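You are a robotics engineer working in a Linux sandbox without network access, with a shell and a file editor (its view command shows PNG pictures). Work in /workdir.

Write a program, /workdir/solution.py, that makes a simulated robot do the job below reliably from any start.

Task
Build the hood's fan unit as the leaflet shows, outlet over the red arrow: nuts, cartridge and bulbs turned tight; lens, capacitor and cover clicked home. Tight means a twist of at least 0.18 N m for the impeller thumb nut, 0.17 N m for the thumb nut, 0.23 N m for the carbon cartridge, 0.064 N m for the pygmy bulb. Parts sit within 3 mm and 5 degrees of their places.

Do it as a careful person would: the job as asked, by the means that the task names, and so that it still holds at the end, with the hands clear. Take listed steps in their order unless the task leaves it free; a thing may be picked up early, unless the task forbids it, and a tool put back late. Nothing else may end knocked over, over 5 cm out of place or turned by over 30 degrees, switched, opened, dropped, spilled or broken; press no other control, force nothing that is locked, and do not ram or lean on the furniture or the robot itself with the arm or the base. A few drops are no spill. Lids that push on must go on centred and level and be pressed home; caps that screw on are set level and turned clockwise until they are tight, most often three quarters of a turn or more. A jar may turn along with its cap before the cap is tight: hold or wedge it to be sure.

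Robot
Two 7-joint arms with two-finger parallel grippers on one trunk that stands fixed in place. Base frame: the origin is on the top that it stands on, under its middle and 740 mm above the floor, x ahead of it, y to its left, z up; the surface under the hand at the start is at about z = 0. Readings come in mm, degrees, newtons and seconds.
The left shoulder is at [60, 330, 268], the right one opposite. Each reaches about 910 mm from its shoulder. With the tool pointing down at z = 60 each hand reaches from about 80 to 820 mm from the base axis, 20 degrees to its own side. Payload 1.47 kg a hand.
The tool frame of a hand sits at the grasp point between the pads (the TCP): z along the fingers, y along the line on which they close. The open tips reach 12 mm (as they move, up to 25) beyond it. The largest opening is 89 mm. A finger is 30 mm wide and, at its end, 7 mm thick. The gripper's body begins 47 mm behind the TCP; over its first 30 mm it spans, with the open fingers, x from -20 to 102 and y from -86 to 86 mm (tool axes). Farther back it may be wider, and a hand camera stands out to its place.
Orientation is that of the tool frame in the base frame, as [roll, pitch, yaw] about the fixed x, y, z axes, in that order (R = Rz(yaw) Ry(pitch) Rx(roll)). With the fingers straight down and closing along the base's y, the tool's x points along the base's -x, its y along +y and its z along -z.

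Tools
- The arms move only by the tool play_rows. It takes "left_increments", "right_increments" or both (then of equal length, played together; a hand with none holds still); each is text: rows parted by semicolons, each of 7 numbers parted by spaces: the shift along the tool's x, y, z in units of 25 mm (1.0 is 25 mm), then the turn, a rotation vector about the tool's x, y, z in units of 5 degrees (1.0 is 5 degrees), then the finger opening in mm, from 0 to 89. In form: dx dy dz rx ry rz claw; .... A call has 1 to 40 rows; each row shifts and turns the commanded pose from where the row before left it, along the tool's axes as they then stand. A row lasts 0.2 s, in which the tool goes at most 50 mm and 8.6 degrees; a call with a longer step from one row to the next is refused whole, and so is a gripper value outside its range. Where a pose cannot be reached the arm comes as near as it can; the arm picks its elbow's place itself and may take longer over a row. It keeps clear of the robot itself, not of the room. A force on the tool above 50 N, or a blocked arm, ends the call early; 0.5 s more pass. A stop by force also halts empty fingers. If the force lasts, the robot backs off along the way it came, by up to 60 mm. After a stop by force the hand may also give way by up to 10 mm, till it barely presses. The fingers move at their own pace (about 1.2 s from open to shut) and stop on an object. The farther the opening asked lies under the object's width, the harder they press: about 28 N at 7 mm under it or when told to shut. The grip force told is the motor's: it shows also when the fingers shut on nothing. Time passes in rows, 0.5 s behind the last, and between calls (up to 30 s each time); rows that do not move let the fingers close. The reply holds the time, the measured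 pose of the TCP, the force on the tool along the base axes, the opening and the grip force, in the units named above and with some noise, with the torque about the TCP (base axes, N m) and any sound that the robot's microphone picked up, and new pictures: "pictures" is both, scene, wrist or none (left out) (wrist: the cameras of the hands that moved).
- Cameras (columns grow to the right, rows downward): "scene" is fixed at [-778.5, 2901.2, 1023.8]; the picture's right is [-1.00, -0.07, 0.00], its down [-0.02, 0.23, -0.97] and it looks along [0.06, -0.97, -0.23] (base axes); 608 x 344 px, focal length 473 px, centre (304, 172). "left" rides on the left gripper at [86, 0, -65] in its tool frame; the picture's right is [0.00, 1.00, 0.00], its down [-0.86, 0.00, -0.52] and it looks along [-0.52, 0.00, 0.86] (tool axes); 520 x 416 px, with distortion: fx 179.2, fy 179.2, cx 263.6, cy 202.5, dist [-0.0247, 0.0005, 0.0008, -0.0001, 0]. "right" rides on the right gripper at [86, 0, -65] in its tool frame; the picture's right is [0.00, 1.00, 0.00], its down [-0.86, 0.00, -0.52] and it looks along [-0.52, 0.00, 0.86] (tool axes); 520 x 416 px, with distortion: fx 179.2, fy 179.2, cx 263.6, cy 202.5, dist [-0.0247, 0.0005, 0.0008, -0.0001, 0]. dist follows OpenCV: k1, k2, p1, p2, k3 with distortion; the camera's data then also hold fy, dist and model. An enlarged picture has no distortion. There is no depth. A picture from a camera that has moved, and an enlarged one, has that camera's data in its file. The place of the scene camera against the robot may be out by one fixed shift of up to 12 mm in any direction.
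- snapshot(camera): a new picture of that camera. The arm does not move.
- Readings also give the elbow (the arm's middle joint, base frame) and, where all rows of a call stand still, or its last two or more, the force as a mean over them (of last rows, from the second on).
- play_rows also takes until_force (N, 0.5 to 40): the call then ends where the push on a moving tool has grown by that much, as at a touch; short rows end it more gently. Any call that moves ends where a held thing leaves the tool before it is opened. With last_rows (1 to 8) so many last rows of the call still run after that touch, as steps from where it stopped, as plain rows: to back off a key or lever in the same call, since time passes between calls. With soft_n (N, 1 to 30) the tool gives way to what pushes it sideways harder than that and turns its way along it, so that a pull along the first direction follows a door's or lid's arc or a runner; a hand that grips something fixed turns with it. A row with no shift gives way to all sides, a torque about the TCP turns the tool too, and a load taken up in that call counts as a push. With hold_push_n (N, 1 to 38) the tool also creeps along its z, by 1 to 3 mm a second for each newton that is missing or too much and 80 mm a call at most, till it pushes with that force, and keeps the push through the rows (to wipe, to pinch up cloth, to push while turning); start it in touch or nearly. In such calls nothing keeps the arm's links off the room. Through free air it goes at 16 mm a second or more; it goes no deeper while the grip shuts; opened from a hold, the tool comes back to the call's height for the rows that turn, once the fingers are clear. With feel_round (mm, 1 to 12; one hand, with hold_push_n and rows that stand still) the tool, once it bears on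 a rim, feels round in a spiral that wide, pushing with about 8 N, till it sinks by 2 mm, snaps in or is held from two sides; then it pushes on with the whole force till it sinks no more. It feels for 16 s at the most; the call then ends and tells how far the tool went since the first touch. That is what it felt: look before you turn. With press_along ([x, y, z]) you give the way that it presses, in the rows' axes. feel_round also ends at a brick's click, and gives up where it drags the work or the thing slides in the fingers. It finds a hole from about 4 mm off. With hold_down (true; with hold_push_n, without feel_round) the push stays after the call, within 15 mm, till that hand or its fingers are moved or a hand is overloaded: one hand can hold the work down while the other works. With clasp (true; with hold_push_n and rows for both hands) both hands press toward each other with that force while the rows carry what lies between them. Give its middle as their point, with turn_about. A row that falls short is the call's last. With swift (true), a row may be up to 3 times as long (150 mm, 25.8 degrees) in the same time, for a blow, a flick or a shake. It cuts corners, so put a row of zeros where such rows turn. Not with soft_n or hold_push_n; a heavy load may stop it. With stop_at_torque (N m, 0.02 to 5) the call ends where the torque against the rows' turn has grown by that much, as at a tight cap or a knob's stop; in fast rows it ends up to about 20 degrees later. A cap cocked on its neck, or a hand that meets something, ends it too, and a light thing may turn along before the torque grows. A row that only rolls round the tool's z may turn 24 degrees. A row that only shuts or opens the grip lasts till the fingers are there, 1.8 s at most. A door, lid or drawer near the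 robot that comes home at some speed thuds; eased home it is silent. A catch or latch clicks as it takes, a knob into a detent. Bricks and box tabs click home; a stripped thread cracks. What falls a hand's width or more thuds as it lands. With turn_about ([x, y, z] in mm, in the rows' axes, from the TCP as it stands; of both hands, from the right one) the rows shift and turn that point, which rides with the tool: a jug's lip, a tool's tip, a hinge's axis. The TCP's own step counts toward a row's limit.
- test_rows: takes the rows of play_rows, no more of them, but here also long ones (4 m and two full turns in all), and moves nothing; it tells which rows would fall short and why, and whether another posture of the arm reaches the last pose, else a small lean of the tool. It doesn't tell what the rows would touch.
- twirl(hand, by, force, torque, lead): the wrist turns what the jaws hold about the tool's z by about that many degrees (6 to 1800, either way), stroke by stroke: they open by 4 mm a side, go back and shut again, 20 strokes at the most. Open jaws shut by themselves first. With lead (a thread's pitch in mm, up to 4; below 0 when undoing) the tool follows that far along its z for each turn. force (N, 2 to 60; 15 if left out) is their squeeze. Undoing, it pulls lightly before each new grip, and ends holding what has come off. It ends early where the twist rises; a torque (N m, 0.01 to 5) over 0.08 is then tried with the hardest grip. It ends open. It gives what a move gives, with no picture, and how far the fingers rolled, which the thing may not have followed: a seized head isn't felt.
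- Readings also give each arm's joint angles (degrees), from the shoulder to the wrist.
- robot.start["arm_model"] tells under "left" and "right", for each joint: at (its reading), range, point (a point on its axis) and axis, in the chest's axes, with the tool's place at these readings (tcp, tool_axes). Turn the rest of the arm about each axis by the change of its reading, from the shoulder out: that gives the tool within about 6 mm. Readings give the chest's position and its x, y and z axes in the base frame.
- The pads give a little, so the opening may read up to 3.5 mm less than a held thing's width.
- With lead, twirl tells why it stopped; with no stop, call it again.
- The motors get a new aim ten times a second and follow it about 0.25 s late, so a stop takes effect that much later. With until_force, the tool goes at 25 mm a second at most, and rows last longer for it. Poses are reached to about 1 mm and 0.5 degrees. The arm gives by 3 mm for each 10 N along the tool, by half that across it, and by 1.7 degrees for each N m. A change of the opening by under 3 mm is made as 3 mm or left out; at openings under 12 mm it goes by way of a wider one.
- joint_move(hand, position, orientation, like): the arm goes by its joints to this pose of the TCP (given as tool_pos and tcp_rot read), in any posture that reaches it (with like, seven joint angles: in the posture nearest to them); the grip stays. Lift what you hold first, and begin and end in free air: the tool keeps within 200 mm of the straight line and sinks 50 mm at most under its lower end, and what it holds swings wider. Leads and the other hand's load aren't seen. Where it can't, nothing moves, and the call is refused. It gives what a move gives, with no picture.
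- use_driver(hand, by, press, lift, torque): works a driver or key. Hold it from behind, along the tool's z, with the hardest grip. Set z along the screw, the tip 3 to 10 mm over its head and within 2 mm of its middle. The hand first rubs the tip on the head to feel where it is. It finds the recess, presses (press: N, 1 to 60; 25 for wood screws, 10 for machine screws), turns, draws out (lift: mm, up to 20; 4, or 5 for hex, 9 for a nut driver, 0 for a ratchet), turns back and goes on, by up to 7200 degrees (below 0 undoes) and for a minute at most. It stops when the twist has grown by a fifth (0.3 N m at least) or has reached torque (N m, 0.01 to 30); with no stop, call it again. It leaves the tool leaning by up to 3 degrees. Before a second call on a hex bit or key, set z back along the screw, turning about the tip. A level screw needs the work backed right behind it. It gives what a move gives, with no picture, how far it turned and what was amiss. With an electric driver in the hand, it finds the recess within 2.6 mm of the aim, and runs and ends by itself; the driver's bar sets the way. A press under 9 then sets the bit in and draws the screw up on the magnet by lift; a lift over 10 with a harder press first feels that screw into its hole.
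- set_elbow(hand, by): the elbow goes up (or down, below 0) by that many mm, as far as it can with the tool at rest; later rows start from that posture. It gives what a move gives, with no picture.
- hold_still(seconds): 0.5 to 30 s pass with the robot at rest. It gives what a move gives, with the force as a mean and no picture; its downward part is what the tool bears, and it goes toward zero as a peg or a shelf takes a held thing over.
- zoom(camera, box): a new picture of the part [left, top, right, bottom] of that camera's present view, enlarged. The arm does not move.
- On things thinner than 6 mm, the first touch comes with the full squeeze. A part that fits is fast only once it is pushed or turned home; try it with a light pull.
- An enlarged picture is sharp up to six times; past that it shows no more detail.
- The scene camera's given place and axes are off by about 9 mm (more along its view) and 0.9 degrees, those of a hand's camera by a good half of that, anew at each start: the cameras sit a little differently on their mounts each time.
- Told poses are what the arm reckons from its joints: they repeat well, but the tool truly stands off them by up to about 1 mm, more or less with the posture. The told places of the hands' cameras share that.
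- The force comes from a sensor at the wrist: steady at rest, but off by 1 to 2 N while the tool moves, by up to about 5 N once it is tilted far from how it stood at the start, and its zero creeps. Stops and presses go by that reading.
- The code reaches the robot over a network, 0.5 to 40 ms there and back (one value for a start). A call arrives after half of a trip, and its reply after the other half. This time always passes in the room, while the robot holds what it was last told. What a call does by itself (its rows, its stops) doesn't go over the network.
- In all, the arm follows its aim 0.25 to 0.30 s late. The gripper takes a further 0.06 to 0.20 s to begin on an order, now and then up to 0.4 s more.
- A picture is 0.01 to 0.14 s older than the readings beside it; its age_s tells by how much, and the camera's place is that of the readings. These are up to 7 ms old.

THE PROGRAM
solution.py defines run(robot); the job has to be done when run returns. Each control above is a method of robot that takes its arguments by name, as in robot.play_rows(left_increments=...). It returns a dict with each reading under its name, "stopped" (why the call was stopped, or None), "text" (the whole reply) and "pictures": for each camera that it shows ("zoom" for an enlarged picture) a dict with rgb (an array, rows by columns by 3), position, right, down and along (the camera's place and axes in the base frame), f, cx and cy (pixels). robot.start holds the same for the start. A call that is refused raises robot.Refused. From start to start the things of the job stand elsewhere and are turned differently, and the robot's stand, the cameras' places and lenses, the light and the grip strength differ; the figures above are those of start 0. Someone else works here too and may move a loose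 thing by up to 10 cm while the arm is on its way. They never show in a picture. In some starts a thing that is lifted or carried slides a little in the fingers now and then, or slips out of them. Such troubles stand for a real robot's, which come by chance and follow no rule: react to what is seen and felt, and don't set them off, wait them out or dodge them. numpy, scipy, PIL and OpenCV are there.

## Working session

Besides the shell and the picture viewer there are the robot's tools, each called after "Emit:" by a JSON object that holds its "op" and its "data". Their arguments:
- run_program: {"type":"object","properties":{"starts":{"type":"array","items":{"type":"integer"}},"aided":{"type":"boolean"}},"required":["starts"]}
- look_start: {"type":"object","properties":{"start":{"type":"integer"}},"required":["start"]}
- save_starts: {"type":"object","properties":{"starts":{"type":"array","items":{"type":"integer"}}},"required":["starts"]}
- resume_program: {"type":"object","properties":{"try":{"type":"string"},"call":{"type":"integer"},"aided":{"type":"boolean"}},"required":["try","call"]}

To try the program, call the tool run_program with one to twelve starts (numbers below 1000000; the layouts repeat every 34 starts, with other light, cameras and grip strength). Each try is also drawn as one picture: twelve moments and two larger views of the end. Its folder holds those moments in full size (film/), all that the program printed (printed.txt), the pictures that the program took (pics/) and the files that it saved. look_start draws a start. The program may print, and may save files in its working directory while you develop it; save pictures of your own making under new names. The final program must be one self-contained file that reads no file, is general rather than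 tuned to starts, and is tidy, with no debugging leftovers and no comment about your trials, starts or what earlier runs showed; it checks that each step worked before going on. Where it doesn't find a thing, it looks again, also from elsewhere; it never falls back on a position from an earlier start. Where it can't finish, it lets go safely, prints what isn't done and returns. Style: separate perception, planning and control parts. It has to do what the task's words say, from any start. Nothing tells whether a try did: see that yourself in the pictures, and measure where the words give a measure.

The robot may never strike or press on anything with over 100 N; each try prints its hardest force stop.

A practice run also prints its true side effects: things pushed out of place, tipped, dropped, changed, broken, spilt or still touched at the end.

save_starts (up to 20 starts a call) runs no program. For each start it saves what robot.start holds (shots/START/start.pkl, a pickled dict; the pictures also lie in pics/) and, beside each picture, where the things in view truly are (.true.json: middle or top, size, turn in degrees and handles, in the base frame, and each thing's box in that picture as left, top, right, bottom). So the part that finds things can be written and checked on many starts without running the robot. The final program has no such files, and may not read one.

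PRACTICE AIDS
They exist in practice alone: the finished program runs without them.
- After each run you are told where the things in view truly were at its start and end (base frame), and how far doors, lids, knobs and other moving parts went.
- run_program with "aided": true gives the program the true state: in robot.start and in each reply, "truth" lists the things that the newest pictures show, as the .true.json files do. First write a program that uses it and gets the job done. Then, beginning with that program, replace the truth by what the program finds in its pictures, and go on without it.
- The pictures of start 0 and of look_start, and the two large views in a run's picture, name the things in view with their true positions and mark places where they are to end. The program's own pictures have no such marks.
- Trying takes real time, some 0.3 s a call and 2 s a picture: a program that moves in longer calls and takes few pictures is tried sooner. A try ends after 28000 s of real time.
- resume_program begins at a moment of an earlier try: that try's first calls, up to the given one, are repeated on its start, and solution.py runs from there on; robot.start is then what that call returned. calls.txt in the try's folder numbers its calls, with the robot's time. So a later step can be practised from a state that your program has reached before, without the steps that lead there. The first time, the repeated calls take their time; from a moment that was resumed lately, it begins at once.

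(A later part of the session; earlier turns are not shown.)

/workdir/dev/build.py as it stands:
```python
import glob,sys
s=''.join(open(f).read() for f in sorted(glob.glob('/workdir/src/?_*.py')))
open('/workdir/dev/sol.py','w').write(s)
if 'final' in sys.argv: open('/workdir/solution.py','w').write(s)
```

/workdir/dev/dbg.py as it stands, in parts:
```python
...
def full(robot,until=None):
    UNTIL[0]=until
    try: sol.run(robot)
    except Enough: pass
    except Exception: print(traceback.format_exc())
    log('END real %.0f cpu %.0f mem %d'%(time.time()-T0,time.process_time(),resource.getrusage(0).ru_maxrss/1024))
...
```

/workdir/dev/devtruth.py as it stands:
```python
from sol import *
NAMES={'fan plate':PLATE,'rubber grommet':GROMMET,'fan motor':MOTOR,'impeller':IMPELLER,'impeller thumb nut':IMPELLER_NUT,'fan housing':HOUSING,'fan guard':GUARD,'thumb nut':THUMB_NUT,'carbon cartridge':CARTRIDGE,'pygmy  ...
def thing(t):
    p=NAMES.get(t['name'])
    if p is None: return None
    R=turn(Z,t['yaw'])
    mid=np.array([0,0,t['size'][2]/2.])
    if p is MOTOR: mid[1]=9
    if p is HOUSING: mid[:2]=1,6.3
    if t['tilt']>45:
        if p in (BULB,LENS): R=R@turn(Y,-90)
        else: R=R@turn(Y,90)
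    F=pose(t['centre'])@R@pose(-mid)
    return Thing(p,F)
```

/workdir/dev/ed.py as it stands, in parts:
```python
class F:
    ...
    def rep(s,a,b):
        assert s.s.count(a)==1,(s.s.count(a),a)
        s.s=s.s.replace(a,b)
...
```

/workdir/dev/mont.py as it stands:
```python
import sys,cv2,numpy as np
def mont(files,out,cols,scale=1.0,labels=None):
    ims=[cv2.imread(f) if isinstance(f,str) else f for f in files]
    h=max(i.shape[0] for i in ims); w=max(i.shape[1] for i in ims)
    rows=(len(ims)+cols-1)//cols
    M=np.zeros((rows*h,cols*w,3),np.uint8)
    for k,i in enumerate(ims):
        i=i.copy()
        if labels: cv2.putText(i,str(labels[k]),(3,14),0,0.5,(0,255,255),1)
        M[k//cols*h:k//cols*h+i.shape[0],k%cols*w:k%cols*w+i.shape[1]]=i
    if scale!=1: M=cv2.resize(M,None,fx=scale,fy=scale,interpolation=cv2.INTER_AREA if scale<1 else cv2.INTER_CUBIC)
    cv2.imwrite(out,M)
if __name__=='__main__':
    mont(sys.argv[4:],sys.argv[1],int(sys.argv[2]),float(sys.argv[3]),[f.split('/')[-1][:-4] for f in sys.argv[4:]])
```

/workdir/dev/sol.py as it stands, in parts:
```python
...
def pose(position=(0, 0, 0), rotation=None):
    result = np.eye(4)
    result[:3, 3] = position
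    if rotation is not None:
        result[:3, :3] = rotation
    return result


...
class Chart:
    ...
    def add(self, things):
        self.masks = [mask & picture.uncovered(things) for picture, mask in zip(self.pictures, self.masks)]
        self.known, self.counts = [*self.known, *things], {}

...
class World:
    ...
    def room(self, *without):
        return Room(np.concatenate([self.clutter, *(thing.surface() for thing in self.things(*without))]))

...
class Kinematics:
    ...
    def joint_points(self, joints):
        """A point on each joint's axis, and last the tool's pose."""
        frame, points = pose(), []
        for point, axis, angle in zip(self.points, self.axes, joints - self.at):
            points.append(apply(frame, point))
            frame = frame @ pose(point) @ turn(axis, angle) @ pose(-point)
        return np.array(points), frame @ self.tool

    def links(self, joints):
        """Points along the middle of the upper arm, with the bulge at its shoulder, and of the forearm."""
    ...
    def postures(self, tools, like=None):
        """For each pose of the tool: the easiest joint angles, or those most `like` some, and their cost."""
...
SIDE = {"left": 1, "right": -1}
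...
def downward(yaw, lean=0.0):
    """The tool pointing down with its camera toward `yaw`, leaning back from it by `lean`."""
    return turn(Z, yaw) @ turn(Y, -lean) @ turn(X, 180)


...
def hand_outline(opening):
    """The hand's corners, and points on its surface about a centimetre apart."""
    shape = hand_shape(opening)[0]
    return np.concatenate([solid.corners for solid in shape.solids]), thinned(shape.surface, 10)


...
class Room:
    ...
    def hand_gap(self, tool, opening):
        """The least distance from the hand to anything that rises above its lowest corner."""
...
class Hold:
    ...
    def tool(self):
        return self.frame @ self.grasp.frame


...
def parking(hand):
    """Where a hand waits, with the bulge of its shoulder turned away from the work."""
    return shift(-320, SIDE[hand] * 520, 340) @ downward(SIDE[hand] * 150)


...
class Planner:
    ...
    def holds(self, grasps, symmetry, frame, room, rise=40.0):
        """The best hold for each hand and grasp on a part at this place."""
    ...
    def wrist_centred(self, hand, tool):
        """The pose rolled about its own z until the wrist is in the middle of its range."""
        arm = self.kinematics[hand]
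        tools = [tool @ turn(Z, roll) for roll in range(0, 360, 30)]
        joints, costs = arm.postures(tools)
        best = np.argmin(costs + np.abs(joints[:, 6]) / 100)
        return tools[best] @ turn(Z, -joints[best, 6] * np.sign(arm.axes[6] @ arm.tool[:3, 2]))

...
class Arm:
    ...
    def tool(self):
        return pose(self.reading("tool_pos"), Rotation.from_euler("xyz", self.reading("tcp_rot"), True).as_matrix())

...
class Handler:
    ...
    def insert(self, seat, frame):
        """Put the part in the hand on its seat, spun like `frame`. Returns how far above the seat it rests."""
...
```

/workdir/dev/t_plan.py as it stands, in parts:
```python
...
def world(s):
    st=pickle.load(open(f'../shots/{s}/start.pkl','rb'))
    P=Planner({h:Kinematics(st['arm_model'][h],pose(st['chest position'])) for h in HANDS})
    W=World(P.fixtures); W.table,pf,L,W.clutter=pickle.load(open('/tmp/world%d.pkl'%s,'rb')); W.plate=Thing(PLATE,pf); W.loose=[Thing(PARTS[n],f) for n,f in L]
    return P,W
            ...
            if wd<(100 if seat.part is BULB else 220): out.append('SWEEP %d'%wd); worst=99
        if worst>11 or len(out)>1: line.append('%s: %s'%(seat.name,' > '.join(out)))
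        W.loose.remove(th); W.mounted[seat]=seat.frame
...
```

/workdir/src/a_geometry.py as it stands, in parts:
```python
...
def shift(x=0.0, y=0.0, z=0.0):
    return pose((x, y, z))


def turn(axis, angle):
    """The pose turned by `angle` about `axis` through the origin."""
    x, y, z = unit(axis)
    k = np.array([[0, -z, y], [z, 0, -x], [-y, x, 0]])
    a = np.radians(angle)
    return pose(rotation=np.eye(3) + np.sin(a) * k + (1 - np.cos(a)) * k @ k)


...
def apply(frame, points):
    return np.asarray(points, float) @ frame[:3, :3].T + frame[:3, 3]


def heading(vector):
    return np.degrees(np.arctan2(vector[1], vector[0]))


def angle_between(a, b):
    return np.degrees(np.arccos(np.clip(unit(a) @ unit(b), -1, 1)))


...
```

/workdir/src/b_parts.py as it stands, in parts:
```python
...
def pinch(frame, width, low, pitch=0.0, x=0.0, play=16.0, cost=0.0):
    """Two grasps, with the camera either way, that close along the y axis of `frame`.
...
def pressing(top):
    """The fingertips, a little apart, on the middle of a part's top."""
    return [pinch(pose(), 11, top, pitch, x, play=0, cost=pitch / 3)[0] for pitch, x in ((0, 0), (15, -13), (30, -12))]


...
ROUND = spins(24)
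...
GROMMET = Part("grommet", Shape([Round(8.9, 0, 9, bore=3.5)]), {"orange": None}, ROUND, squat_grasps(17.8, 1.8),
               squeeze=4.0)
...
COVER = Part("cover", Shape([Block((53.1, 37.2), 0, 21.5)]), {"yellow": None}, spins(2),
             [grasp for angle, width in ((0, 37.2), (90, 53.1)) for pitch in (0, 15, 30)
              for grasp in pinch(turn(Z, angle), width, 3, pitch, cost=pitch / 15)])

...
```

```bash
cd /workdir; cat src/c_perception.py
```

```text
# =============================================================================
# Perception: fitting the models' edges to pictures
# =============================================================================

HUES = {"wood": (0, 0), "beige": (-0.11, -0.12), "grey": (-0.18, -0.25), "blue": (-0.5, -0.62),
        "yellow": (0.02, 0.62), "orange": (0.4, 0.12), "red": (0.55, -0.2)}   # red-green and green-blue, from the wood's


@dataclass
class Eye:
    """What has been learnt about a hand's camera."""
    mount: np.ndarray = field(default_factory=pose)                                # how it sits off its told place
    wood: np.ndarray = field(default_factory=lambda: np.array([0.18, 0.29]))       # the table's hue in its pictures

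    def learn_wood(self, pictures):
        hues = np.concatenate([picture.hues()[::5, ::5, :2].reshape(-1, 2) for picture in pictures])
        for reach in (0.16, 0.1, 0.06):
            self.wood = np.median(hues[np.linalg.norm(hues - self.wood, axis=1) < reach], axis=0)


class Picture:
    """An undistorted picture. `blinds` are the parts of the robot that may stand in its way."""

    def __init__(self, data, eye, blinds):
        u, _, v = np.linalg.svd(np.array([data["right"], data["down"], data["along"]]).T)
        self.told = pose(data["position"], u @ v)
        self.eye, self.blinds = eye, blinds
        self.rgb, self.focal = np.asarray(data["rgb"]), data["f"]
        self.centre = np.array([data["cx"], data["cy"]]) - 0.5
        self.size = np.array(self.rgb.shape[1::-1])

    @property
    def camera(self):
        return self.told @ self.eye.mount

    @cached_property
    def tones(self):
        return cv2.GaussianBlur(np.sqrt(self.rgb.astype(np.float32) / 255 + 0.01), (0, 0), 0.9)

    def hues(self):
        """Red against green, green against blue, and brightness, as logarithms."""
        r, g, b = cv2.split(np.log(cv2.GaussianBlur(self.rgb.astype(np.float32), (0, 0), 1.2) + 6))
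        return np.dstack([r - g, g - b, (r + g + b) / 3])

    @cached_property
    def colours(self):
        """A mask for each named colour."""
        hues = self.hues()
        nearest = np.argmin([np.sum((hues[..., :2] - np.float32(self.eye.wood + hue)) ** 2, -1) for hue in HUES.values()], 0)
        masks = {name: nearest == i for i, name in enumerate(HUES)}
        light = hues[..., 2] - np.median(hues[masks["wood"], 2] if masks["wood"].mean() > 0.05 else hues[..., 2] - 0.3)
        masks["dark"] = masks["grey"] & (light < -0.3) | (nearest < 3) & (light < -0.55)
        masks["pale"] = (masks["grey"] + 0.5 * masks["beige"]) * (light > -0.35)
        masks["table"] = masks["wood"] + 0.5 * masks["beige"]
        masks["any"] = np.ones_like(masks["wood"])
        return {name: np.uint8(255.0 * mask) for name, mask in masks.items()}

    def meet(self, pixels, height):
        """Where the rays through some pixels come down to a height."""
        rays = np.c_[(pixels - self.centre) / self.focal, np.ones(len(pixels))] @ self.camera[:3, :3].T
        return self.camera[:3, 3] + rays * (self.camera[2, 3] - height) / np.maximum(-rays[:, 2:], 0.1)

    def uncovered(self, things):
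        """A mask of the pixels that show none of the things."""
        grid = np.stack(np.meshgrid(*(np.arange(2, size, 5) for size in self.size)), -1)
        ground = self.meet(grid.reshape(-1, 2), 0.0)
        free = np.ones(len(ground), bool)
        for thing in things:
            free[free] = ~thing.hides(ground[free], self.camera[:3, 3], 2.0)
        return cv2.resize(np.uint8(255 * free.reshape(grid.shape[:2])), tuple(self.size), interpolation=cv2.INTER_NEAREST)

    def project(self, points):
        """Pixels and depths of points in the base frame."""
        local = apply(inverse(self.camera), points)
        depth = local[..., 2]
        return local[..., :2] / np.maximum(depth, 1.0)[..., None] * self.focal + self.centre, depth

    def shows(self, points, others=(), margin=1.0):
        """Which points lie in the picture, with neither the robot nor one of `others` in front."""
        pixels, depth = self.project(points)
        shown = (depth > 20) & (pixels > 3).all(1) & (pixels < self.size - 4).all(1)
        for thing in (*self.blinds, *others):
            if not thing.part.shape.clear and shown.any():
                shown[shown] = ~thing.hides(points[shown], self.camera[:3, 3], margin)
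        return shown

    def edge_peaks(self, pixels, normals, reach, count=4):
        """Offsets and strengths of the strongest edges along each normal."""
        steps = np.arange(-reach - 1, reach + 1.01, 0.5)
        tangents = normals[:, ::-1] * [-1, 1]
        profile = 0
        for aside in (-1.5, 0, 1.5):
            grid = (pixels[:, None] + steps[:, None] * normals[:, None] + aside * tangents[:, None]).astype(np.float32)
            profile = profile + cv2.remap(self.tones, grid, None, cv2.INTER_LINEAR, None, cv2.BORDER_REPLICATE) / 3
        slope = np.linalg.norm(profile[:, 2:] - profile[:, :-2], axis=2)
        before, here, after = slope[:, :-2], slope[:, 1:-1], slope[:, 2:]
        strengths = np.where((here > before) & (here >= after), here, 0)
        offsets = steps[2:-2] + 0.25 * (before - after) / np.minimum(before - 2 * here + after, -1e-9)
        best = np.argsort(-strengths, axis=1)[:, :count]
        return np.take_along_axis(offsets, best, 1), np.take_along_axis(strengths, best, 1)


def visible_edges(picture, things, others):
    """Points and tangents, in the base frame, of the edges of `things` that the picture should show."""
    eye, found = picture.camera[:3, 3], []
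    for thing in things:
        points, tangents = thing.part.shape.edges(apply(inverse(thing.frame), eye))
        points, tangents = apply(thing.frame, points), tangents @ thing.frame[:3, :3].T
        shown = picture.shows(points, others)
        shown &= np.linalg.norm(np.cross(tangents, unit(points - eye)), axis=1) > 0.3
        for blind in things:
            if not blind.part.shape.clear and shown.any():
                shown[shown] = ~blind.hides(points[shown], eye, -0.15)
        found.append((points[shown], tangents[shown]))
    return np.concatenate([f[0] for f in found]), np.concatenate([f[1] for f in found])


@dataclass
class Fit:
    motion: np.ndarray   # takes the things from where they were thought to be to where they are seen
    support: float       # share of the expected edge points that were found
    points: int          # number of expected edge points


LEVEL = np.array([1.0, 1.0, 0.0, 0.0, 0.0, 0.0])
YAW = np.array([0.0, 0.0, 0.0, 0.0, 0.0, 1.0])
FAINTNESS = 0.75   # share of a clear thing's edges that show at best
FINE = (1.2, 0.8, 0.5, 0.4, 0.3, 0.3)
COARSE = (7, 6, 5, 4, 3, 2, *FINE)
SEARCH = (6, 5, 4, 3, 2.5, 2, 1.5, 1.2, 1.2)


def fit_edges(pictures, things, pivot, freedom, spreads=FINE, others=(), mount_freedom=np.zeros(6)):
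    """Move `things` as one body until their edges lie on those in the pictures.

    `freedom` tells by how much they may be off along and about the axes of `pivot`, and
    `mount_freedom` the same for the camera. Edges are sought within each of `spreads` in turn.
    """
    sigma = np.maximum(np.r_[freedom, mount_freedom], 1e-4)
    state, mount, edges = np.zeros(12), pictures[0].eye.mount, {}
    motion, found, expected = pose(), 0, 0
    for step, spread in enumerate(spreads):
        normal, pull = np.diag(sigma ** -2.0), -state * sigma ** -2.0
        moved, found, expected = motion @ pivot, 0, 0
        for picture in pictures:
            if step in (0, len(spreads) - 4):
                points, tangents = visible_edges(picture, [Thing(t.part, motion @ t.frame) for t in things], others)
                edges[picture] = apply(inverse(motion), points), tangents @ motion[:3, :3]
            points, tangents = apply(motion, edges[picture][0]), edges[picture][1] @ motion[:3, :3].T
            if len(points) < 3:
                continue
            camera = picture.camera
            pixels, depth = picture.project(points)
            normals = unit(picture.project(points + 0.1 * tangents)[0] - pixels)[:, ::-1] * [-1, 1]
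            scale = picture.focal / np.maximum(depth, 20)
            window = np.maximum(0.6 * spread * scale, 0.8)
            offsets, strengths = picture.edge_peaks(pixels, normals, int(min(40, 2.5 * window.max() + 1)))
            weights = np.minimum(strengths, 0.04) * (strengths > 0.008) * np.exp(-0.5 * (offsets / window[:, None]) ** 2)
            total = weights.sum(1)
            error = (weights * offsets).sum(1) / (total + 1e-9)
            weight = 0.2 * total / (total + 0.01) / window ** 2
            outward = np.einsum("ij,ij->i", normals, pixels - picture.centre) / picture.focal
            gradient = np.c_[normals, -outward] * scale[:, None] @ camera[:3, :3].T
            jacobian = np.hstack([sign * block @ frame[:3, :3] for sign, frame in ((1, moved), (-1, camera))
                                  for block in (gradient, np.radians(np.cross(points - frame[:3, 3], gradient)))])
            normal += jacobian.T @ (jacobian * weight[:, None])
            pull += jacobian.T @ (weight * error)
            found, expected = found + np.sum(total > 0.008), expected + len(points)
        state += np.linalg.solve(normal, pull) * (1.3 if spread > 1 else 1.0)
        motion = pivot @ twist(state[:6]) @ inverse(pivot)
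        if mount_freedom.any():
            pictures[0].eye.mount = mount @ twist(state[6:])
    return Fit(motion, found / max(expected, 1) / (FAINTNESS if things[0].part.shape.clear else 1), expected)


# =============================================================================
# Perception: finding things on the table
# =============================================================================

CELL, STOREY, HIGHEST_CHARTED = 3.0, 6.0, 135.0


def spread_out(points, count):
    """So many of the points, each as far as can be from those before it."""
    chosen, distance = [], np.linalg.norm(points - points.mean(0), axis=1) + 1e6
    while len(chosen) < min(count, len(points)):
        chosen.append(points[distance.argmax()])
        distance = np.minimum(distance, np.linalg.norm(points - chosen[-1], axis=1))
    return np.array(chosen)


@lru_cache(maxsize=None)
def template(part, rest):
    """A part at rest, from above: points that show each of its colours, and points just outside its outline."""
    back, surface = inverse(part.rests[rest]), apply(part.rests[rest], part.shape.surface)
    step, margin = 1.0 + part.shape.reach / 200, 5.0 + part.shape.reach / 40
    axes = [np.arange(low - 2 * margin, high + 2 * margin, step) for low, high in zip(surface.min(0)[:2], surface.max(0))]
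    tops = np.stack(np.meshgrid(*axes, [0.0]), -1)[:, :, 0]
    for z in np.arange(1, surface[:, 2].max(), 2 * step):
        tops[part.shape.distance(apply(back, (tops * [1, 1, 0] + z * Z).reshape(-1, 3))).reshape(tops.shape[:2]) < 0, 2] = z
    depth = step * ndimage.distance_transform_edt(tops[..., 2])
    gap, nearest = ndimage.distance_transform_edt(tops[..., 2] == 0, step, return_indices=True)
    tops[..., 2] = tops[(*nearest, 2)]
    low = tops[..., 2] < HIGHEST_CHARTED
    main, *others = part.colours
    flat = tops.reshape(-1, 3)
    inside = {main: np.r_[spread_out(tops[low & (depth > 1.9) & (depth < 5)], 32), spread_out(tops[low & (depth > 2.9)], 16)]}
    for colour in others:
        points = flat[part.shape.solids[part.colours[colour]].distance(apply(back, flat)) < -0.1]
        inside[colour] = spread_out(points[points[:, 2] > points[:, 2].max() - 1], 16)
    return inside, spread_out(tops[low & (np.abs(gap - margin) < step)], 36)


class Chart:
    """The table from above: which share of the pictures shows a colour at each cell and height.

    `table` and `region` are pairs of corners. Neither the known things count, nor the room beyond the table.
    """

    def __init__(self, pictures, table, region=None):
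        self.pictures, self.table, self.border = pictures, np.array(table, float), 90
        low, high = np.clip(table if region is None else region, *table)
        self.corner = low - self.border * CELL
        self.size = ((high - low) / CELL).astype(int) + 2 * self.border + 1
        self.masks = [picture.uncovered(picture.blinds) for picture in pictures]
        self.known, self.counts = [], {}

    def add(self, things):
        self.masks = [mask & picture.uncovered(things) for picture, mask in zip(self.pictures, self.masks)]
        self.known, self.counts = [*self.known, *things], {}

    def places(self, cells):
        return self.corner + CELL * np.asarray(cells)

    def cells(self, places):
        return np.round((places[..., :2] - self.corner) / CELL).astype(int).clip(0, self.size - 1)

    def count(self, colour, storey):
        """The colour's share at each cell; for "any", whether the cell is seen."""
        if (colour, storey) not in self.counts:
            total, seen, height = np.zeros(self.size, np.float32), np.zeros(self.size, np.float32), storey * STOREY
            for picture, mask in zip(self.pictures, self.masks):
                eye, view = picture.camera[:3, 3], picture.meet(picture.size * [[0, 0], [0, 1], [1, 0], [1, 1]], height)
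                table = self.table + (eye[:2] - self.table) * height / eye[2]
                low, high = self.cells(np.clip([view.min(0)[:2], view.max(0)[:2]], *table))
                if (high > low).all() and eye[2] > height + 20:
                    lens = np.c_[np.diag([picture.focal, picture.focal, 0])[:, :2], [*picture.centre, 1]]
                    plane = np.c_[CELL * np.eye(4)[:, [1, 0]], [*self.places(low), height, 1]]
                    for sums, image in ((total, picture.colours[colour] & mask), (seen, mask)):
                        sums[low[0]:high[0], low[1]:high[1]] += cv2.warpPerspective(
                            image, lens @ inverse(picture.camera)[:3] @ plane, tuple((high - low)[::-1]),
                            flags=cv2.INTER_LINEAR | cv2.WARP_INVERSE_MAP)
            self.counts[colour, storey] = np.float16(total / np.maximum(seen, 255))
        return self.counts[colour, storey]

    def shares(self, colour, points, cells):
        """The colour's share at each of the points, as seen from each of the cells."""
        offsets = np.round(points[:, :2] / CELL).astype(int) @ [self.size[1], 1]
        storeys = np.round(points[:, 2] / STOREY).astype(int)
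        return np.array([self.count(colour, storey).take(cells + offset) for offset, storey in zip(offsets, storeys)],
                        np.float32)

    def wooden_top(self):
        """Two corners of the largest stretch of wood."""
        wood = ndimage.binary_opening(self.count("wood", 0) > 0.5, iterations=3)
        labels = ndimage.label(wood)[0]
        cells = np.argwhere(labels == np.bincount(labels[wood]).argmax())
        return self.places([cells.min(0) + 2, cells.max(0) - 2])

    def guesses(self, part, rest, floor, count):
        """The poses at which the colours best match a part in this rest, with their scores."""
        def shown(colour, points, unseen):
            return self.shares(colour, points, live) + unseen * (1 - self.shares("any", points, live))

        inside, ring = template(part, rest)
        main, ground = next(iter(inside)), "pale" if floor else "table"
        reach = np.linalg.norm(ring[:, :2], axis=1).max()
        stride = 1 + int(reach / 130)
        grid = np.stack(np.meshgrid(*(np.arange(self.border, size - self.border, stride) for size in self.size)), -1)
        cells = grid.reshape(-1, 2) @ [self.size[1], 1]
        span = 360 / (len(part.symmetry) if abs(part.rests[rest][2, 2]) > 0.9 else 1)
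        found = []
        for yaw in np.arange(0, span, np.clip(np.degrees(4.5 / reach), 2, 15)):
            frame = shift(z=floor) @ turn(Z, yaw)
            live = cells[self.shares(main, apply(frame, inside[main][-5:]), cells).mean(0) > 0.3]
            shares = [shown(colour, apply(frame, points), 0.2).mean(0) for colour, points in inside.items()]
            score = np.prod(shares, 0) ** (1 / len(shares))
            live, score = live[score > 0.3], score[score > 0.3]
            score *= np.max([shown(ground, apply(frame, ring * [1, 1, up]), 0.75) for up in (0, 1)], 0).mean(0) ** 2
            found.append(np.c_[score, self.places(np.transpose(np.divmod(live, self.size[1]))), np.full(len(live), yaw)])
        found, best = np.concatenate(found), []
        while len(best) < count and len(found):
            score, x, y, yaw = found[found[:, 0].argmax()]
            best.append((score, shift(x, y, floor) @ turn(Z, yaw) @ part.rests[rest], (x, y)))
            turned = (np.abs(wrap(found[:, 3] - yaw, span)) > 35) & (sum(math.dist((x, y), b[2]) < reach for b in best) < 4)
            found = found[(np.hypot(found[:, 1] - x, found[:, 2] - y) > 0.8 * reach) | turned]
        return [entry[:2] for entry in best]


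def overlap(first, second):
    """Whether two things claim the same part of the table."""
    if np.linalg.norm(first.middle - second.middle) > first.part.shape.reach + second.part.shape.reach:
        return False
    return any((b.part.shape.distance(apply(inverse(b.frame), a.surface())) < 0).mean() > 0.25
               for a, b in ((first, second), (second, first)))


def locate(pictures, thing, doubt, spreads, others=()):
    """Slide a thing on its floor until it matches the pictures. Returns the fit."""
    pictures = [picture for picture in pictures if picture.shows(thing.surface()[::20]).any()] or pictures[:1]
    spins_freely = thing.part.symmetry is ROUND and abs(thing.frame[2, 2]) > 0.9
    freedom = doubt * LEVEL + YAW * (not spins_freely) * np.degrees(doubt / min(thing.part.shape.reach, 60))
    fit = fit_edges(pictures, [thing], pose(thing.middle), freedom, spreads, others)
    thing.frame = fit.motion @ thing.frame
    return fit


def colour_share(pictures, colour, thing, others):
    """The share of a thing's upper half that shows in a colour; None if it is mostly out of sight."""
    points = thing.surface()
    points = points[points[:, 2] > thing.middle[2]]
    points, seen = points[::1 + len(points) // 150], []
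    for picture in pictures:
        columns, rows = np.round(picture.project(points[picture.shows(points, others)])[0].T).astype(int)
        seen.extend(picture.colours[colour][rows, columns] / 255)
    return np.mean(seen) if len(seen) > 0.4 * len(points) else None


def sightings(chart, part, count=1, floor=0.0):
    """Likely places for a part that the known things leave free, as (merit, thing), best first."""
    tries = 4 * count + 3
    guesses = [guess for rest in range(len(part.rests)) for guess in chart.guesses(part, rest, floor, tries + 4)]
    if part is BULB:
        frames = [thing.frame @ nest for thing in chart.known if thing.part is HOLDER for nest in NESTS]
        guesses += [((colour_share(chart.pictures, "pale", Thing(BULB, frame), chart.known) or 0) ** 2, frame) for frame in frames]
    guesses = [(score, Thing(part, frame)) for score, frame in sorted(guesses, key=lambda guess: -guess[0])]
    guesses = [(score, thing) for score, thing in guesses if not any(overlap(thing, other) for other in chart.known)]
    rated = []
    for score, thing in guesses[:tries]:
        fit = locate(chart.pictures, thing, 4, SEARCH, chart.known)
        rated.append((score * fit.support * fit.points / (fit.points + 8), thing))
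    return sorted(rated, key=lambda entry: -entry[0])


def end_hues(picture, thing, others):
    """How far from the wood's toward blue the hue is on the thing's nearer end and on its farther end."""
    shape, hues, found = thing.part.shape, picture.hues(), []
    eye = apply(inverse(thing.frame), picture.camera[:3, 3])
    face = 0.8 * shape.high[:2] * np.stack(np.meshgrid(*[np.linspace(-1, 1, 9)] * 2), -1).reshape(-1, 2)
    face = face[shape.distance(np.c_[face, np.full(len(face), shape.middle[2])]) < -2.3]
    ends = sorted((0.0, shape.high[2]), key=lambda z: abs(z - eye[2]))
    for z, other in (ends, ends[::-1]):
        points = np.c_[face, np.full(len(face), z)]
        passing = points + (points - eye) * (other - z) / (z - eye[2])
        points = apply(thing.frame, points[(np.abs(passing[:, :2]) > shape.high[:2] + 3).any(1)])
        behind = picture.meet(picture.project(points)[0], 0.0) if shape.clear else points
        columns, rows = np.round(picture.project(points[picture.shows(behind, others, 4.0)])[0].T).astype(int)
        found.append(picture.eye.wood.sum() - np.median(hues[rows, columns, :2].sum(1)) if len(rows) > 12 else np.nan)
    return found


def uprightness(picture, thing, others):
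    """From -1 to 1: whether a lens or a capacitor has its top where it is thought to be.

    The lens tints the table more where it is seen through its closed top; the capacitor's top isn't blue.
    """
    facing = unit(picture.camera[:3, 3] - thing.middle) @ thing.frame[:3, 2]
    near, far = end_hues(picture, thing, others)
    top_is_near = (near - far + 0.11) / 0.08 if thing.part.shape.clear else (0.6 - near) / 0.3
    return np.sign(facing) * np.clip(np.nan_to_num(top_is_near), -1, 1) * (abs(facing) > 0.35)


# =============================================================================
# Perception: what stands where
# =============================================================================

CONVINCING = 0.27        # merit of a sighting
WORK_AREA = 625.0        # how far from the plate parts are sought
NEIGHBOURHOOD = 200.0    # how far from its last place a part is sought first
CLUTTER_HEIGHT = 42.0    # taken for whatever isn't known


class World:
    def __init__(self, fixtures):
        self.fixtures, self.table = fixtures, np.array([(-150, -900), (850, 1100)])
        self.plate, self.loose, self.clutter = None, [], np.empty((0, 3))
        self.mounted = {}   # for each seat, the part's pose in the plate's frame

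    def assembly(self):
        mounted = [Thing(seat.part, self.plate.frame @ frame) for seat, frame in self.mounted.items()]
        return [self.plate, *mounted] if self.plate else []

    def things(self, *without):
        return [thing for thing in (*self.assembly(), *self.loose, *self.fixtures) if thing not in without]

    def room(self, *without):
        return Room(np.concatenate([self.clutter, *(thing.surface() for thing in self.things(*without))]))

    def missing(self):
        """The parts of the stock whose place isn't known, with their number."""
        return Counter({part: count for group in STOCK for part, count in group.items()}) - Counter(
            thing.part for thing in self.things())

    def find_plate(self, pictures):
        self.table = Chart(pictures, self.table).wooden_top()
        found = sightings(Chart(pictures, self.table, self.table + [[150], [-150]]), PLATE)
        log("plate sighted", [(round(m, 2), t.middle.round()) for m, t in found[:2]])
        self.plate = found[0][1] if found else None

    def confirm(self, pictures, thing, doubt, spreads):
        """Refine a thing's place. Returns whether it is there, or None if the pictures don't tell."""
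        others, before = self.things(thing), thing.frame
        fit = locate(pictures, thing, doubt, spreads, others)
        bare = colour_share(pictures, "wood", thing, others)
        log("confirm", thing.part.name, (thing.frame - before)[:2, 3], fit.support, fit.points, bare)
        there = None if bare is None else bool(bare < 0.5 and fit.support > 0.36)
        if not there:
            thing.frame = before
        return there

    def review(self, pictures, place=None):
        """Forget the things that have gone, and search for those that are missing: round a place, or everywhere."""
        middle, reach = (self.plate.middle, WORK_AREA) if place is None else (place, NEIGHBOURHOOD)
        for thing in [thing for thing in self.loose if np.abs(thing.middle - middle)[:2].max() < reach]:
            if self.confirm(pictures, thing, 4, SEARCH) is False:
                self.loose.remove(thing)
        chart = Chart(pictures, self.table, middle[:2] + [[-reach], [reach]])
        chart.add(self.things())
        for group in STOCK:
            missing, found = self.missing(), []
            seen = [entry for part in group if part in missing for entry in sightings(chart, part, missing[part])]
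            log("sighted", [(t.part.name, round(float(m), 2), *t.middle[:2].round().tolist()) for m, t in seen if m > 0.2])
            for merit, thing in sorted(seen, key=lambda entry: -entry[0]):
                if merit > CONVINCING and thing.part in self.missing() and not any(overlap(thing, other) for other in found):
                    found.append(thing)
                    self.loose.append(thing)
            chart.add(found)
        if place is None:
            self.clutter = self.unexplained(chart)

    def unexplained(self, chart):
        """Points that stand for what is on the table but isn't known."""
        odd = ndimage.binary_opening(chart.count("any", 2) - chart.count("table", 2) > 0.7, np.ones((2, 2)))
        places = chart.places(2 * np.argwhere(odd[::2, ::2]))
        known = cKDTree(np.concatenate([thing.surface()[:, :2] for thing in self.things()]))
        places = places[(known.query(places)[0] > 22) & (np.clip(places, *(self.table + [[25], [-25]])) == places).all(1)]
        return np.concatenate([np.c_[places, np.full(len(places), z)] for z in np.arange(CLUTTER_HEIGHT, 0, -14)])
```

```bash
cd /workdir; python dev/build.py; ls /tmp/world*.pkl | wc -l; cd dev; OMP_NUM_THREADS=1 timeout 300 python t_a.py; cat pr.sh ed.py
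```

```text
34
-150 c 0 hand 9 fore-room 38 fore-idle 1 grip-idle 12 grip-upper 386
-90 c 0 hand -7 fore-room 38 fore-idle 1 grip-idle -14 grip-upper 384
-30 c 0 hand 9 fore-room 38 fore-idle 1 grip-idle 3 grip-upper 386
30 c 0 hand 9 fore-room 38 fore-idle 1 grip-idle 13 grip-upper 389
90 c 0 hand 14 fore-room 38 fore-idle 1 grip-idle 15 grip-upper 390
150 c 0 hand 9 fore-room 38 fore-idle 1 grip-idle 15 grip-upper 390
32 [ 189.2 -320.9   12. ] -1.0638480547379698
23 [198.4 329.6  12. ] -87.06097965308305
5 left 93 c 9 hand 4 fore-room 23 fore-idle 274 grip-idle 631 grip-upper 28
#!/bin/bash
sed -e 's/\(right\|left\) joints allow a turn about the tool.s z of: \[[^]]*\]//' -e 's/the commanded pose .*\(got\|one\)//' -e 's/(\(right\|left\) hand)//' -e 's/  */ /g' -e 's/the force on the tool changed by as much as was asked/FORCE/' /workdir/runs/$1/printed.txt | cut -c1-${2:-230}
class F:
    def __init__(s,p): s.p='/workdir/'+p; s.s=open(s.p).read()
    def __enter__(s): return s
    def __exit__(s,t,*a):
        if t is None: open(s.p,'w').write(s.s)
    def rep(s,a,b):
        assert s.s.count(a)==1,(s.s.count(a),a)
        s.s=s.s.replace(a,b)
    def cut(s,a,b,new):
        assert s.s.count(a)==1,(s.s.count(a),a)
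        i=s.s.index(a); j=s.s.index(b,i) if b else len(s.s); s.s=s.s[:i]+new+s.s[j:]
```

```bash
cd /workdir/dev; cat > t_b.py <<'E'
from t_plan import *
np.set_printoptions(precision=1)
def mount(W,n):
    for seat in STEPS[:n]:
        W.mounted[seat]=seat.frame
        th=[t for t in W.loose if t.part is seat.part][0]; W.loose.remove(th)
def why(P,h,t,room,op):
    K=P.kinematics[h]; q,c=K.postures([t]); q=q[0]; up,fore=K.links(q); gr=apply(t,hand_outline(89)[1][::4])
    return 'c %.0f hand %.0f fore-room %.0f fore-idle %.0f grip-idle %.0f grip-upper %.0f'%(c[0],room.hand_gap(t,op),room.gap(fore[3:],85)-47,P.idle[h].query(fore)[0].min()-110,P.idle[h].query(gr)[0].min()-55,cKDTree(up).query(gr)[0].min()-55)
if __name__=='__main__':
  for s in (32,23):
    P,W=world(s); mount(W,13); seat=STEPS[13]; goal=W.plate.frame@seat.frame; room=W.room(); print(s,goal[:3,3],heading(goal[:2,0]))
    for (angle,width),pitch,x in itertools.product(((0,37.2),(90,53.1)),(0,8,15,22,30,45,60),(-10,0,10,20)):
        for f,g in enumerate(pinch(turn(Z,angle),width,4,pitch,x,play=9)):
          for sp in COVER.symmetry:
            t=goal@sp@g.frame
            if room.hand_gap(t,g.opening)>3:
                for h in HANDS:
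                    if P.kinematics[h].postures([t])[1][0]<99: print(angle,pitch,x,f,h,round(heading(t[:2,0])),why(P,h,t,room,g.opening))
    print('press',[(k[0],round(v.cost,1),round(angle_between(v.tool[:3,2],-Z))) for k,v in P.holds(pressing(21.5),ROUND,goal,room).items()])
E
OMP_NUM_THREADS=1 timeout 500 python t_b.py
```

```text
32 [ 189.2 -320.9   12. ] -1.0638480547379698
90 30 20 0 right 89 c 10 hand 5 fore-room 25 fore-idle 660 grip-idle 592 grip-upper 69
90 30 20 1 right -91 c 8 hand 5 fore-room 13 fore-idle 290 grip-idle 640 grip-upper 38
90 45 0 0 right 89 c 3 hand 4 fore-room 16 fore-idle 549 grip-idle 604 grip-upper 87
90 45 0 1 right -91 c 2 hand 4 fore-room 21 fore-idle 497 grip-idle 640 grip-upper 86
90 45 10 0 right 89 c 3 hand 9 fore-room 22 fore-idle 555 grip-idle 613 grip-upper 90
90 45 10 1 right -91 c 2 hand 4 fore-room 27 fore-idle 507 grip-idle 649 grip-upper 93
90 45 20 0 right 89 c 2 hand 9 fore-room 29 fore-idle 562 grip-idle 623 grip-upper 92
90 45 20 1 right -91 c 2 hand 6 fore-room 33 fore-idle 516 grip-idle 659 grip-upper 101
90 60 -10 0 right 89 c 2 hand 8 fore-room 38 fore-idle 648 grip-idle 628 grip-upper 60
90 60 0 0 right 89 c 2 hand 9 fore-room 38 fore-idle 651 grip-idle 637 grip-upper 58
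90 60 10 0 right 89 c 2 hand 9 fore-room 38 fore-idle 654 grip-idle 647 grip-upper 55
90 60 20 0 right 89 c 1 hand 7 fore-room 38 fore-idle 657 grip-idle 657 grip-upper 54
press [('right', np.float64(17.9), 30)]
23 [198.4 329.6  12. ] -87.06097965308305
0 30 0 1 left 93 c 9 hand 5 fore-room 23 fore-idle 274 grip-idle 631 grip-upper 28
0 30 10 0 left -87 c 10 hand 9 fore-room 27 fore-idle 666 grip-idle 590 grip-upper 76
0 30 10 1 left 93 c 7 hand 9 fore-room 10 fore-idle 299 grip-idle 640 grip-upper 38
0 30 20 0 left -87 c 9 hand 9 fore-room 25 fore-idle 660 grip-idle 600 grip-upper 81
0 30 20 1 left 93 c 5 hand 9 fore-room 6 fore-idle 348 grip-idle 650 grip-upper 51
0 45 -10 0 left -87 c 3 hand 9 fore-room 17 fore-idle 546 grip-idle 602 grip-upper 94
0 45 -10 1 left 93 c 2 hand 5 fore-room 23 fore-idle 491 grip-idle 639 grip-upper 82
0 45 0 0 left -87 c 3 hand 9 fore-room 23 fore-idle 552 grip-idle 612 grip-upper 97
0 45 0 1 left 93 c 2 hand 3 fore-room 29 fore-idle 501 grip-idle 648 grip-upper 88
0 45 10 0 left -87 c 2 hand 9 fore-room 30 fore-idle 558 grip-idle 621 grip-upper 99
0 45 10 1 left 93 c 2 hand 6 fore-room 35 fore-idle 510 grip-idle 658 grip-upper 95
0 45 20 0 left -87 c 2 hand 9 fore-room 36 fore-idle 565 grip-idle 631 grip-upper 100
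0 45 20 1 left 93 c 1 hand 4 fore-room 38 fore-idle 519 grip-idle 667 grip-upper 102
0 60 -10 0 left -87 c 2 hand 9 fore-room 38 fore-idle 650 grip-idle 636 grip-upper 59
0 60 0 0 left -87 c 2 hand 9 fore-room 38 fore-idle 653 grip-idle 646 grip-upper 59
0 60 10 0 left -87 c 1 hand 9 fore-room 38 fore-idle 656 grip-idle 655 grip-upper 58
0 60 20 0 left -87 c 1 hand 9 fore-room 38 fore-idle 659 grip-idle 665 grip-upper 59
press []
```

```bash
cd /workdir/dev; cat > t_a.py <<'E'
from t_b import *
P,W=world(0); mount(W,8)
seat=STEPS[8]; goal=W.plate.frame@seat.frame; g=seat.part.grasps[0]; room=W.room(); h='right'
m=P.wrist_centred(h,goal@g.frame)
q=P.kinematics[h].postures([m])[0][0]; up,fore=P.kinematics[h].links(q)
d,i=P.idle[h].query(fore); k=d.argmin(); print(fore[k],P.idle[h].data[i[k]],d[k])
K=P.kinematics['left']
for x,y,z in ((-320,520,340),(-400,600,340),(-440,620,340),(-300,760,340),(-500,500,340)):
    q,c=K.postures([shift(x,y,z)@downward(150)]); print(x,y,q[0],c,K.joint_points(q[0])[0][[2,3]].tolist(), cKDTree(np.concatenate(K.links(q[0]))).query(fore)[0].min())
E
OMP_NUM_THREADS=1 timeout 500 python t_a.py; cd ..; python dev/mont.py v/a.png 2 1.3 shots/0/pics/*scene.png shots/7/pics/*scene.png shots/23/pics/*scene.png shots/32/pics/*scene.png
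```

```text
[189.2 292.1 369.2] [112.3 371.2 383.3] 111.16064289930848
-320 520 [-147.   -10.5   -5.8  109.8   -1.1   80.7   -2.5] [0.] [[105.01756657953047, 300.8072153858563, 556.1598722934691], [59.02336283193114, 324.37366936107037, 565.7147385226963]] 111.16064289930848
-400 600 [-146.9   11.3   -3.1   84.7    0.6   84.1    0. ] [0.] [[12.064927084544877, 361.2611337932609, 555.4712934489974], [-32.59910247235479, 386.9865719498802, 545.2016150026997]] 149.38120353642978
-440 620 [-149.5   21.7   -0.5   70.3    0.2   88.1    0. ] [0.] [[-33.26165776979019, 384.98166572139615, 540.3803144271196], [-75.58090935275402, 409.342616081853, 520.9441357133609]] 162.55891399754617
-300 760 [-129.7   17.5   -0.3   76.3    0.1   86.3   20. ] [0.] [[3.9445933309291377, 397.6493839219446, 547.6329000996957], [-28.297871129334624, 436.0375042255105, 531.855837474239]] 137.031580855272
-500 500 [-149.8   24.5  -19.2   67.4    7.9   89.3  -17.5] [0.1] [[-45.11013464200147, 391.16165207201095, 534.6865748895892], [-92.82884322474337, 398.9086348842152, 514.0698557397642]] 164.30526614360832
```

View /workdir/v/a.png

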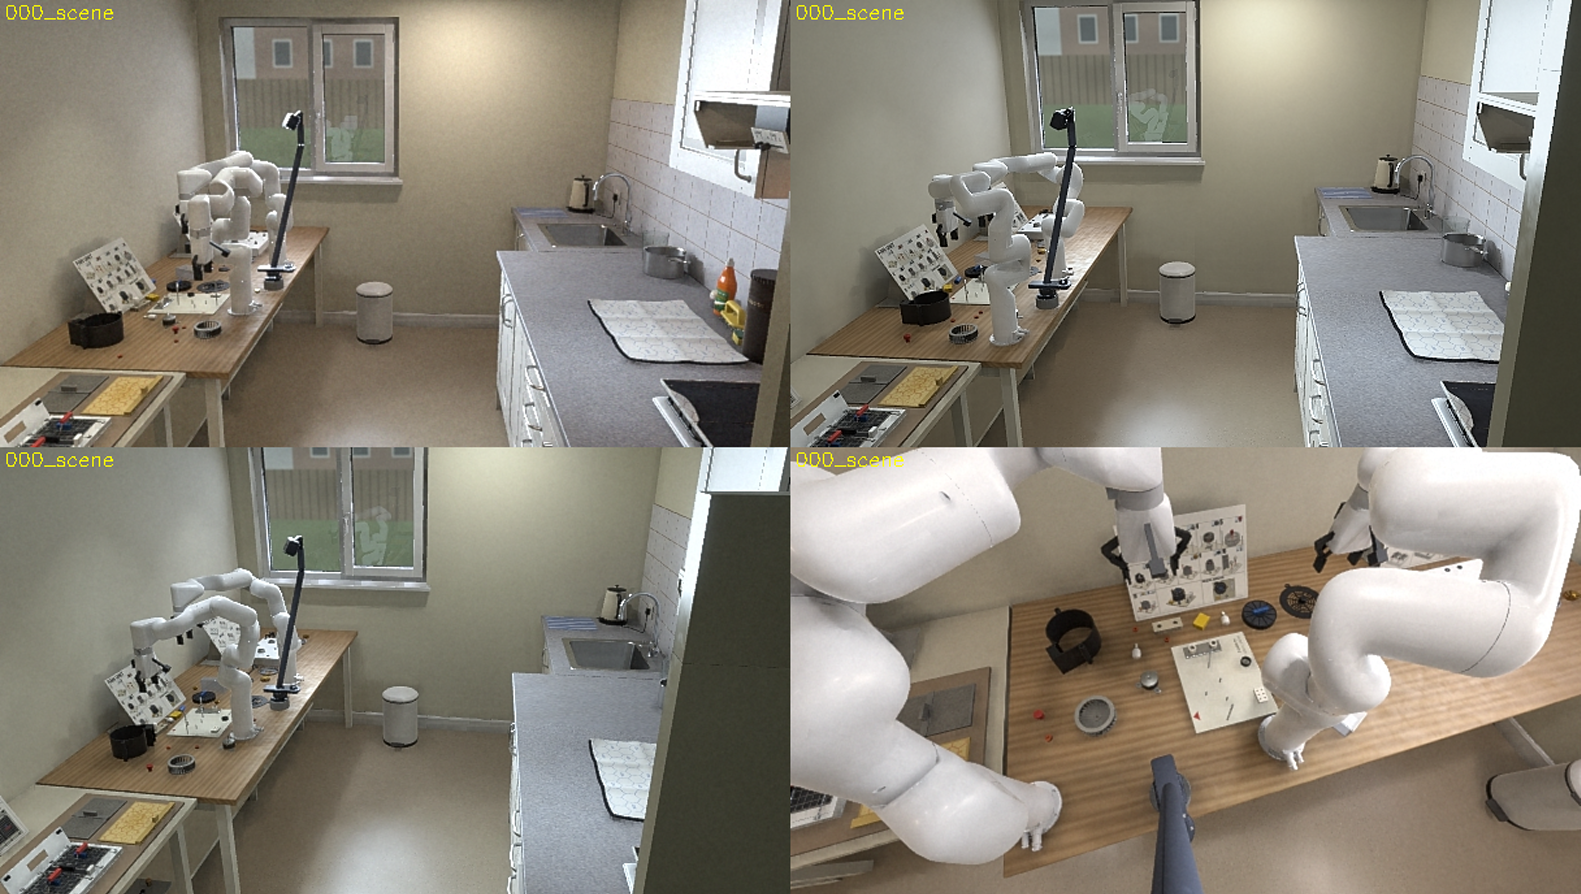

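```bash
cd /workdir; cat > /tmp/e.py <<'E'
import sys; sys.path.insert(0,'/workdir/dev')
from ed import F
with F('src/e_planning.py') as f:
    f.rep("shift(-320, SIDE[hand] * 520, 340)","shift(-410, SIDE[hand] * 600, 340)")
with F('src/b_parts.py') as f:
    f.rep('''    return [pinch(pose(), 11, top, pitch, x, play=0, cost=pitch / 3)[0] for pitch, x in ((0, 0), (15, -13), (30, -12))]
''','''    leaning = [grasp for pitch, x in ((15, -13), (30, -12), (45, -10), (60, -7))
               for grasp in pinch(pose(), 11, top, pitch, x, play=0, cost=3 + pitch / 6)]
    return pinch(pose(), 11, top, play=0)[:1] + leaning
''')
    f.rep('''             [grasp for angle, width in ((0, 37.2), (90, 53.1)) for pitch in (0, 15, 30)
              for grasp in pinch(turn(Z, angle), width, 3, pitch, cost=pitch / 15)])''','''             [grasp for angle, width in ((0, 37.2), (90, 53.1)) for pitch, x in ((0, 0), (15, 0), (30, 0), (45, 3), (60, 0))
              for grasp in pinch(turn(Z, angle), width, 3, pitch, x, play=16 - pitch / 10, cost=pitch / 15)])''')
E
python /tmp/e.py; python dev/build.py; cd dev
python - <<'E'
s=open('t_plan.py').read()
s=s.replace("        if worst>11","""        if seat.clicks or seat.part is GROMMET:
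            c=min([h.cost for h in P.holds(pressing(seat.part.shape.high[2]),ROUND,goal,W.room(th)).values()],default=99)
            if c>11: out.append('PRESS %.0f'%c); worst=99
        if worst>11""")
open('t_plan.py','w').write(s)
E
cp sol.py /tmp/sol_plan.py
(OMP_NUM_THREADS=1 timeout 3000 python t_plan.py 0 32 23 12 13 14 15 16 30 31 33 29 21 1 2 3 4 > /tmp/plan_a.txt 2>&1 &)
(OMP_NUM_THREADS=1 timeout 3000 python t_plan.py 5 6 7 8 9 10 11 17 18 19 20 22 24 25 26 27 28 > /tmp/plan_b.txt 2>&1 &)
sleep 560; cat /tmp/plan_a.txt /tmp/plan_b.txt
```

```text
0 66s housing: l8 7,13 | thumb nut 1: r0 0,1 > SWEEP 180 | capacitor: l11 0,0 > l3 1,1 | lens: r20 1,1 > l16 3,3
32 78s cover: r10 0,0 > r18 4,7 | capacitor: r15 3,1 > r3 1,1 | lens: r19 1,1 > r10 3,3
23 70s bulb 1: l21 4,0 > r6 1,1
12 78s bulb 2: r25 2,2 > r3 1,1 | capacitor: l8 4,1 > l3 1,2 | lens: r14 1,1 > r17 3,3
13 64s lens: r19 2,1 > l10 3,3
14 74s capacitor: l9 1,1 > r3 1,2 | lens: l12 1,1 > l17 3,3
15 62s bulb 2: r9 1,1 > r3 1,1 | capacitor: r8 3,1 > l3 1,1
5 48s capacitor: l8 1,1 > l3 1,1
6 67s bulb 2: r25 2,2 > r6 1,1 | capacitor: r9 1,1 > l6 1,1 | lens: r14 1,1 > r17 3,3
7 65s lens: r13 1,1 > l10 3,3
8 67s bulb 1: r15 1,1 > r3 1,1 | capacitor: l9 1,1 > l3 1,1
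9 66s capacitor: r9 2,1 > l6 1,1 | lens: r15 1,2 > r17 3,3
10 77s bulb 1: r29 16,3 > r3 2,1 | bulb 2: l8 1,1 > l3 1,1 | capacitor: r8 1,1 > r3 1,1 | lens: r12 2,1 > r23 3,3
11 77s bulb 1: r21 1,0 > r5 1,1 | lens: r19 1,1 > r23 3,3
17 84s bulb 2: l20 4,0 > r6 1,1 | lens: r12 2,1 > r10 3,3
```

```bash
cd /workdir; python -m pyflakes dev/sol.py 2>&1 | head; cat > solution.py <<'E'
import sys
sys.path.insert(0,'/workdir/dev')
from dbg import *
def run(robot):
    full(robot)
E
free -m; python - <<'E'
import ast,builtins
src=open('/workdir/dev/sol.py').read(); t=ast.parse(src)
defined=set(dir(builtins))
for n in ast.walk(t):
    if isinstance(n,(ast.FunctionDef,ast.ClassDef)): defined.add(n.name)
    elif isinstance(n,ast.Name) and isinstance(n.ctx,ast.Store): defined.add(n.id)
    elif isinstance(n,ast.arg): defined.add(n.arg)
    elif isinstance(n,ast.alias): defined.add(n.asname or n.name)
    elif isinstance(n,ast.ExceptHandler) and n.name: defined.add(n.name)
print({n.id for n in ast.walk(t) if isinstance(n,ast.Name)}-defined)
used={n.id for n in ast.walk(t) if isinstance(n,ast.Name) and isinstance(n.ctx,ast.Load)}|{n.attr for n in ast.walk(t) if isinstance(n,ast.Attribute)}
print([n.name for n in ast.walk(t) if isinstance(n,(ast.FunctionDef,ast.ClassDef)) and n.name not in used and not n.name.startswith('__')])
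E
```

```text
python3.13: No module named pyflakes
               total        used        free      shared  buff/cache   available
Mem:            3984         473        3467          13         271        3511
Swap:              0           0           0
set()
[]
```

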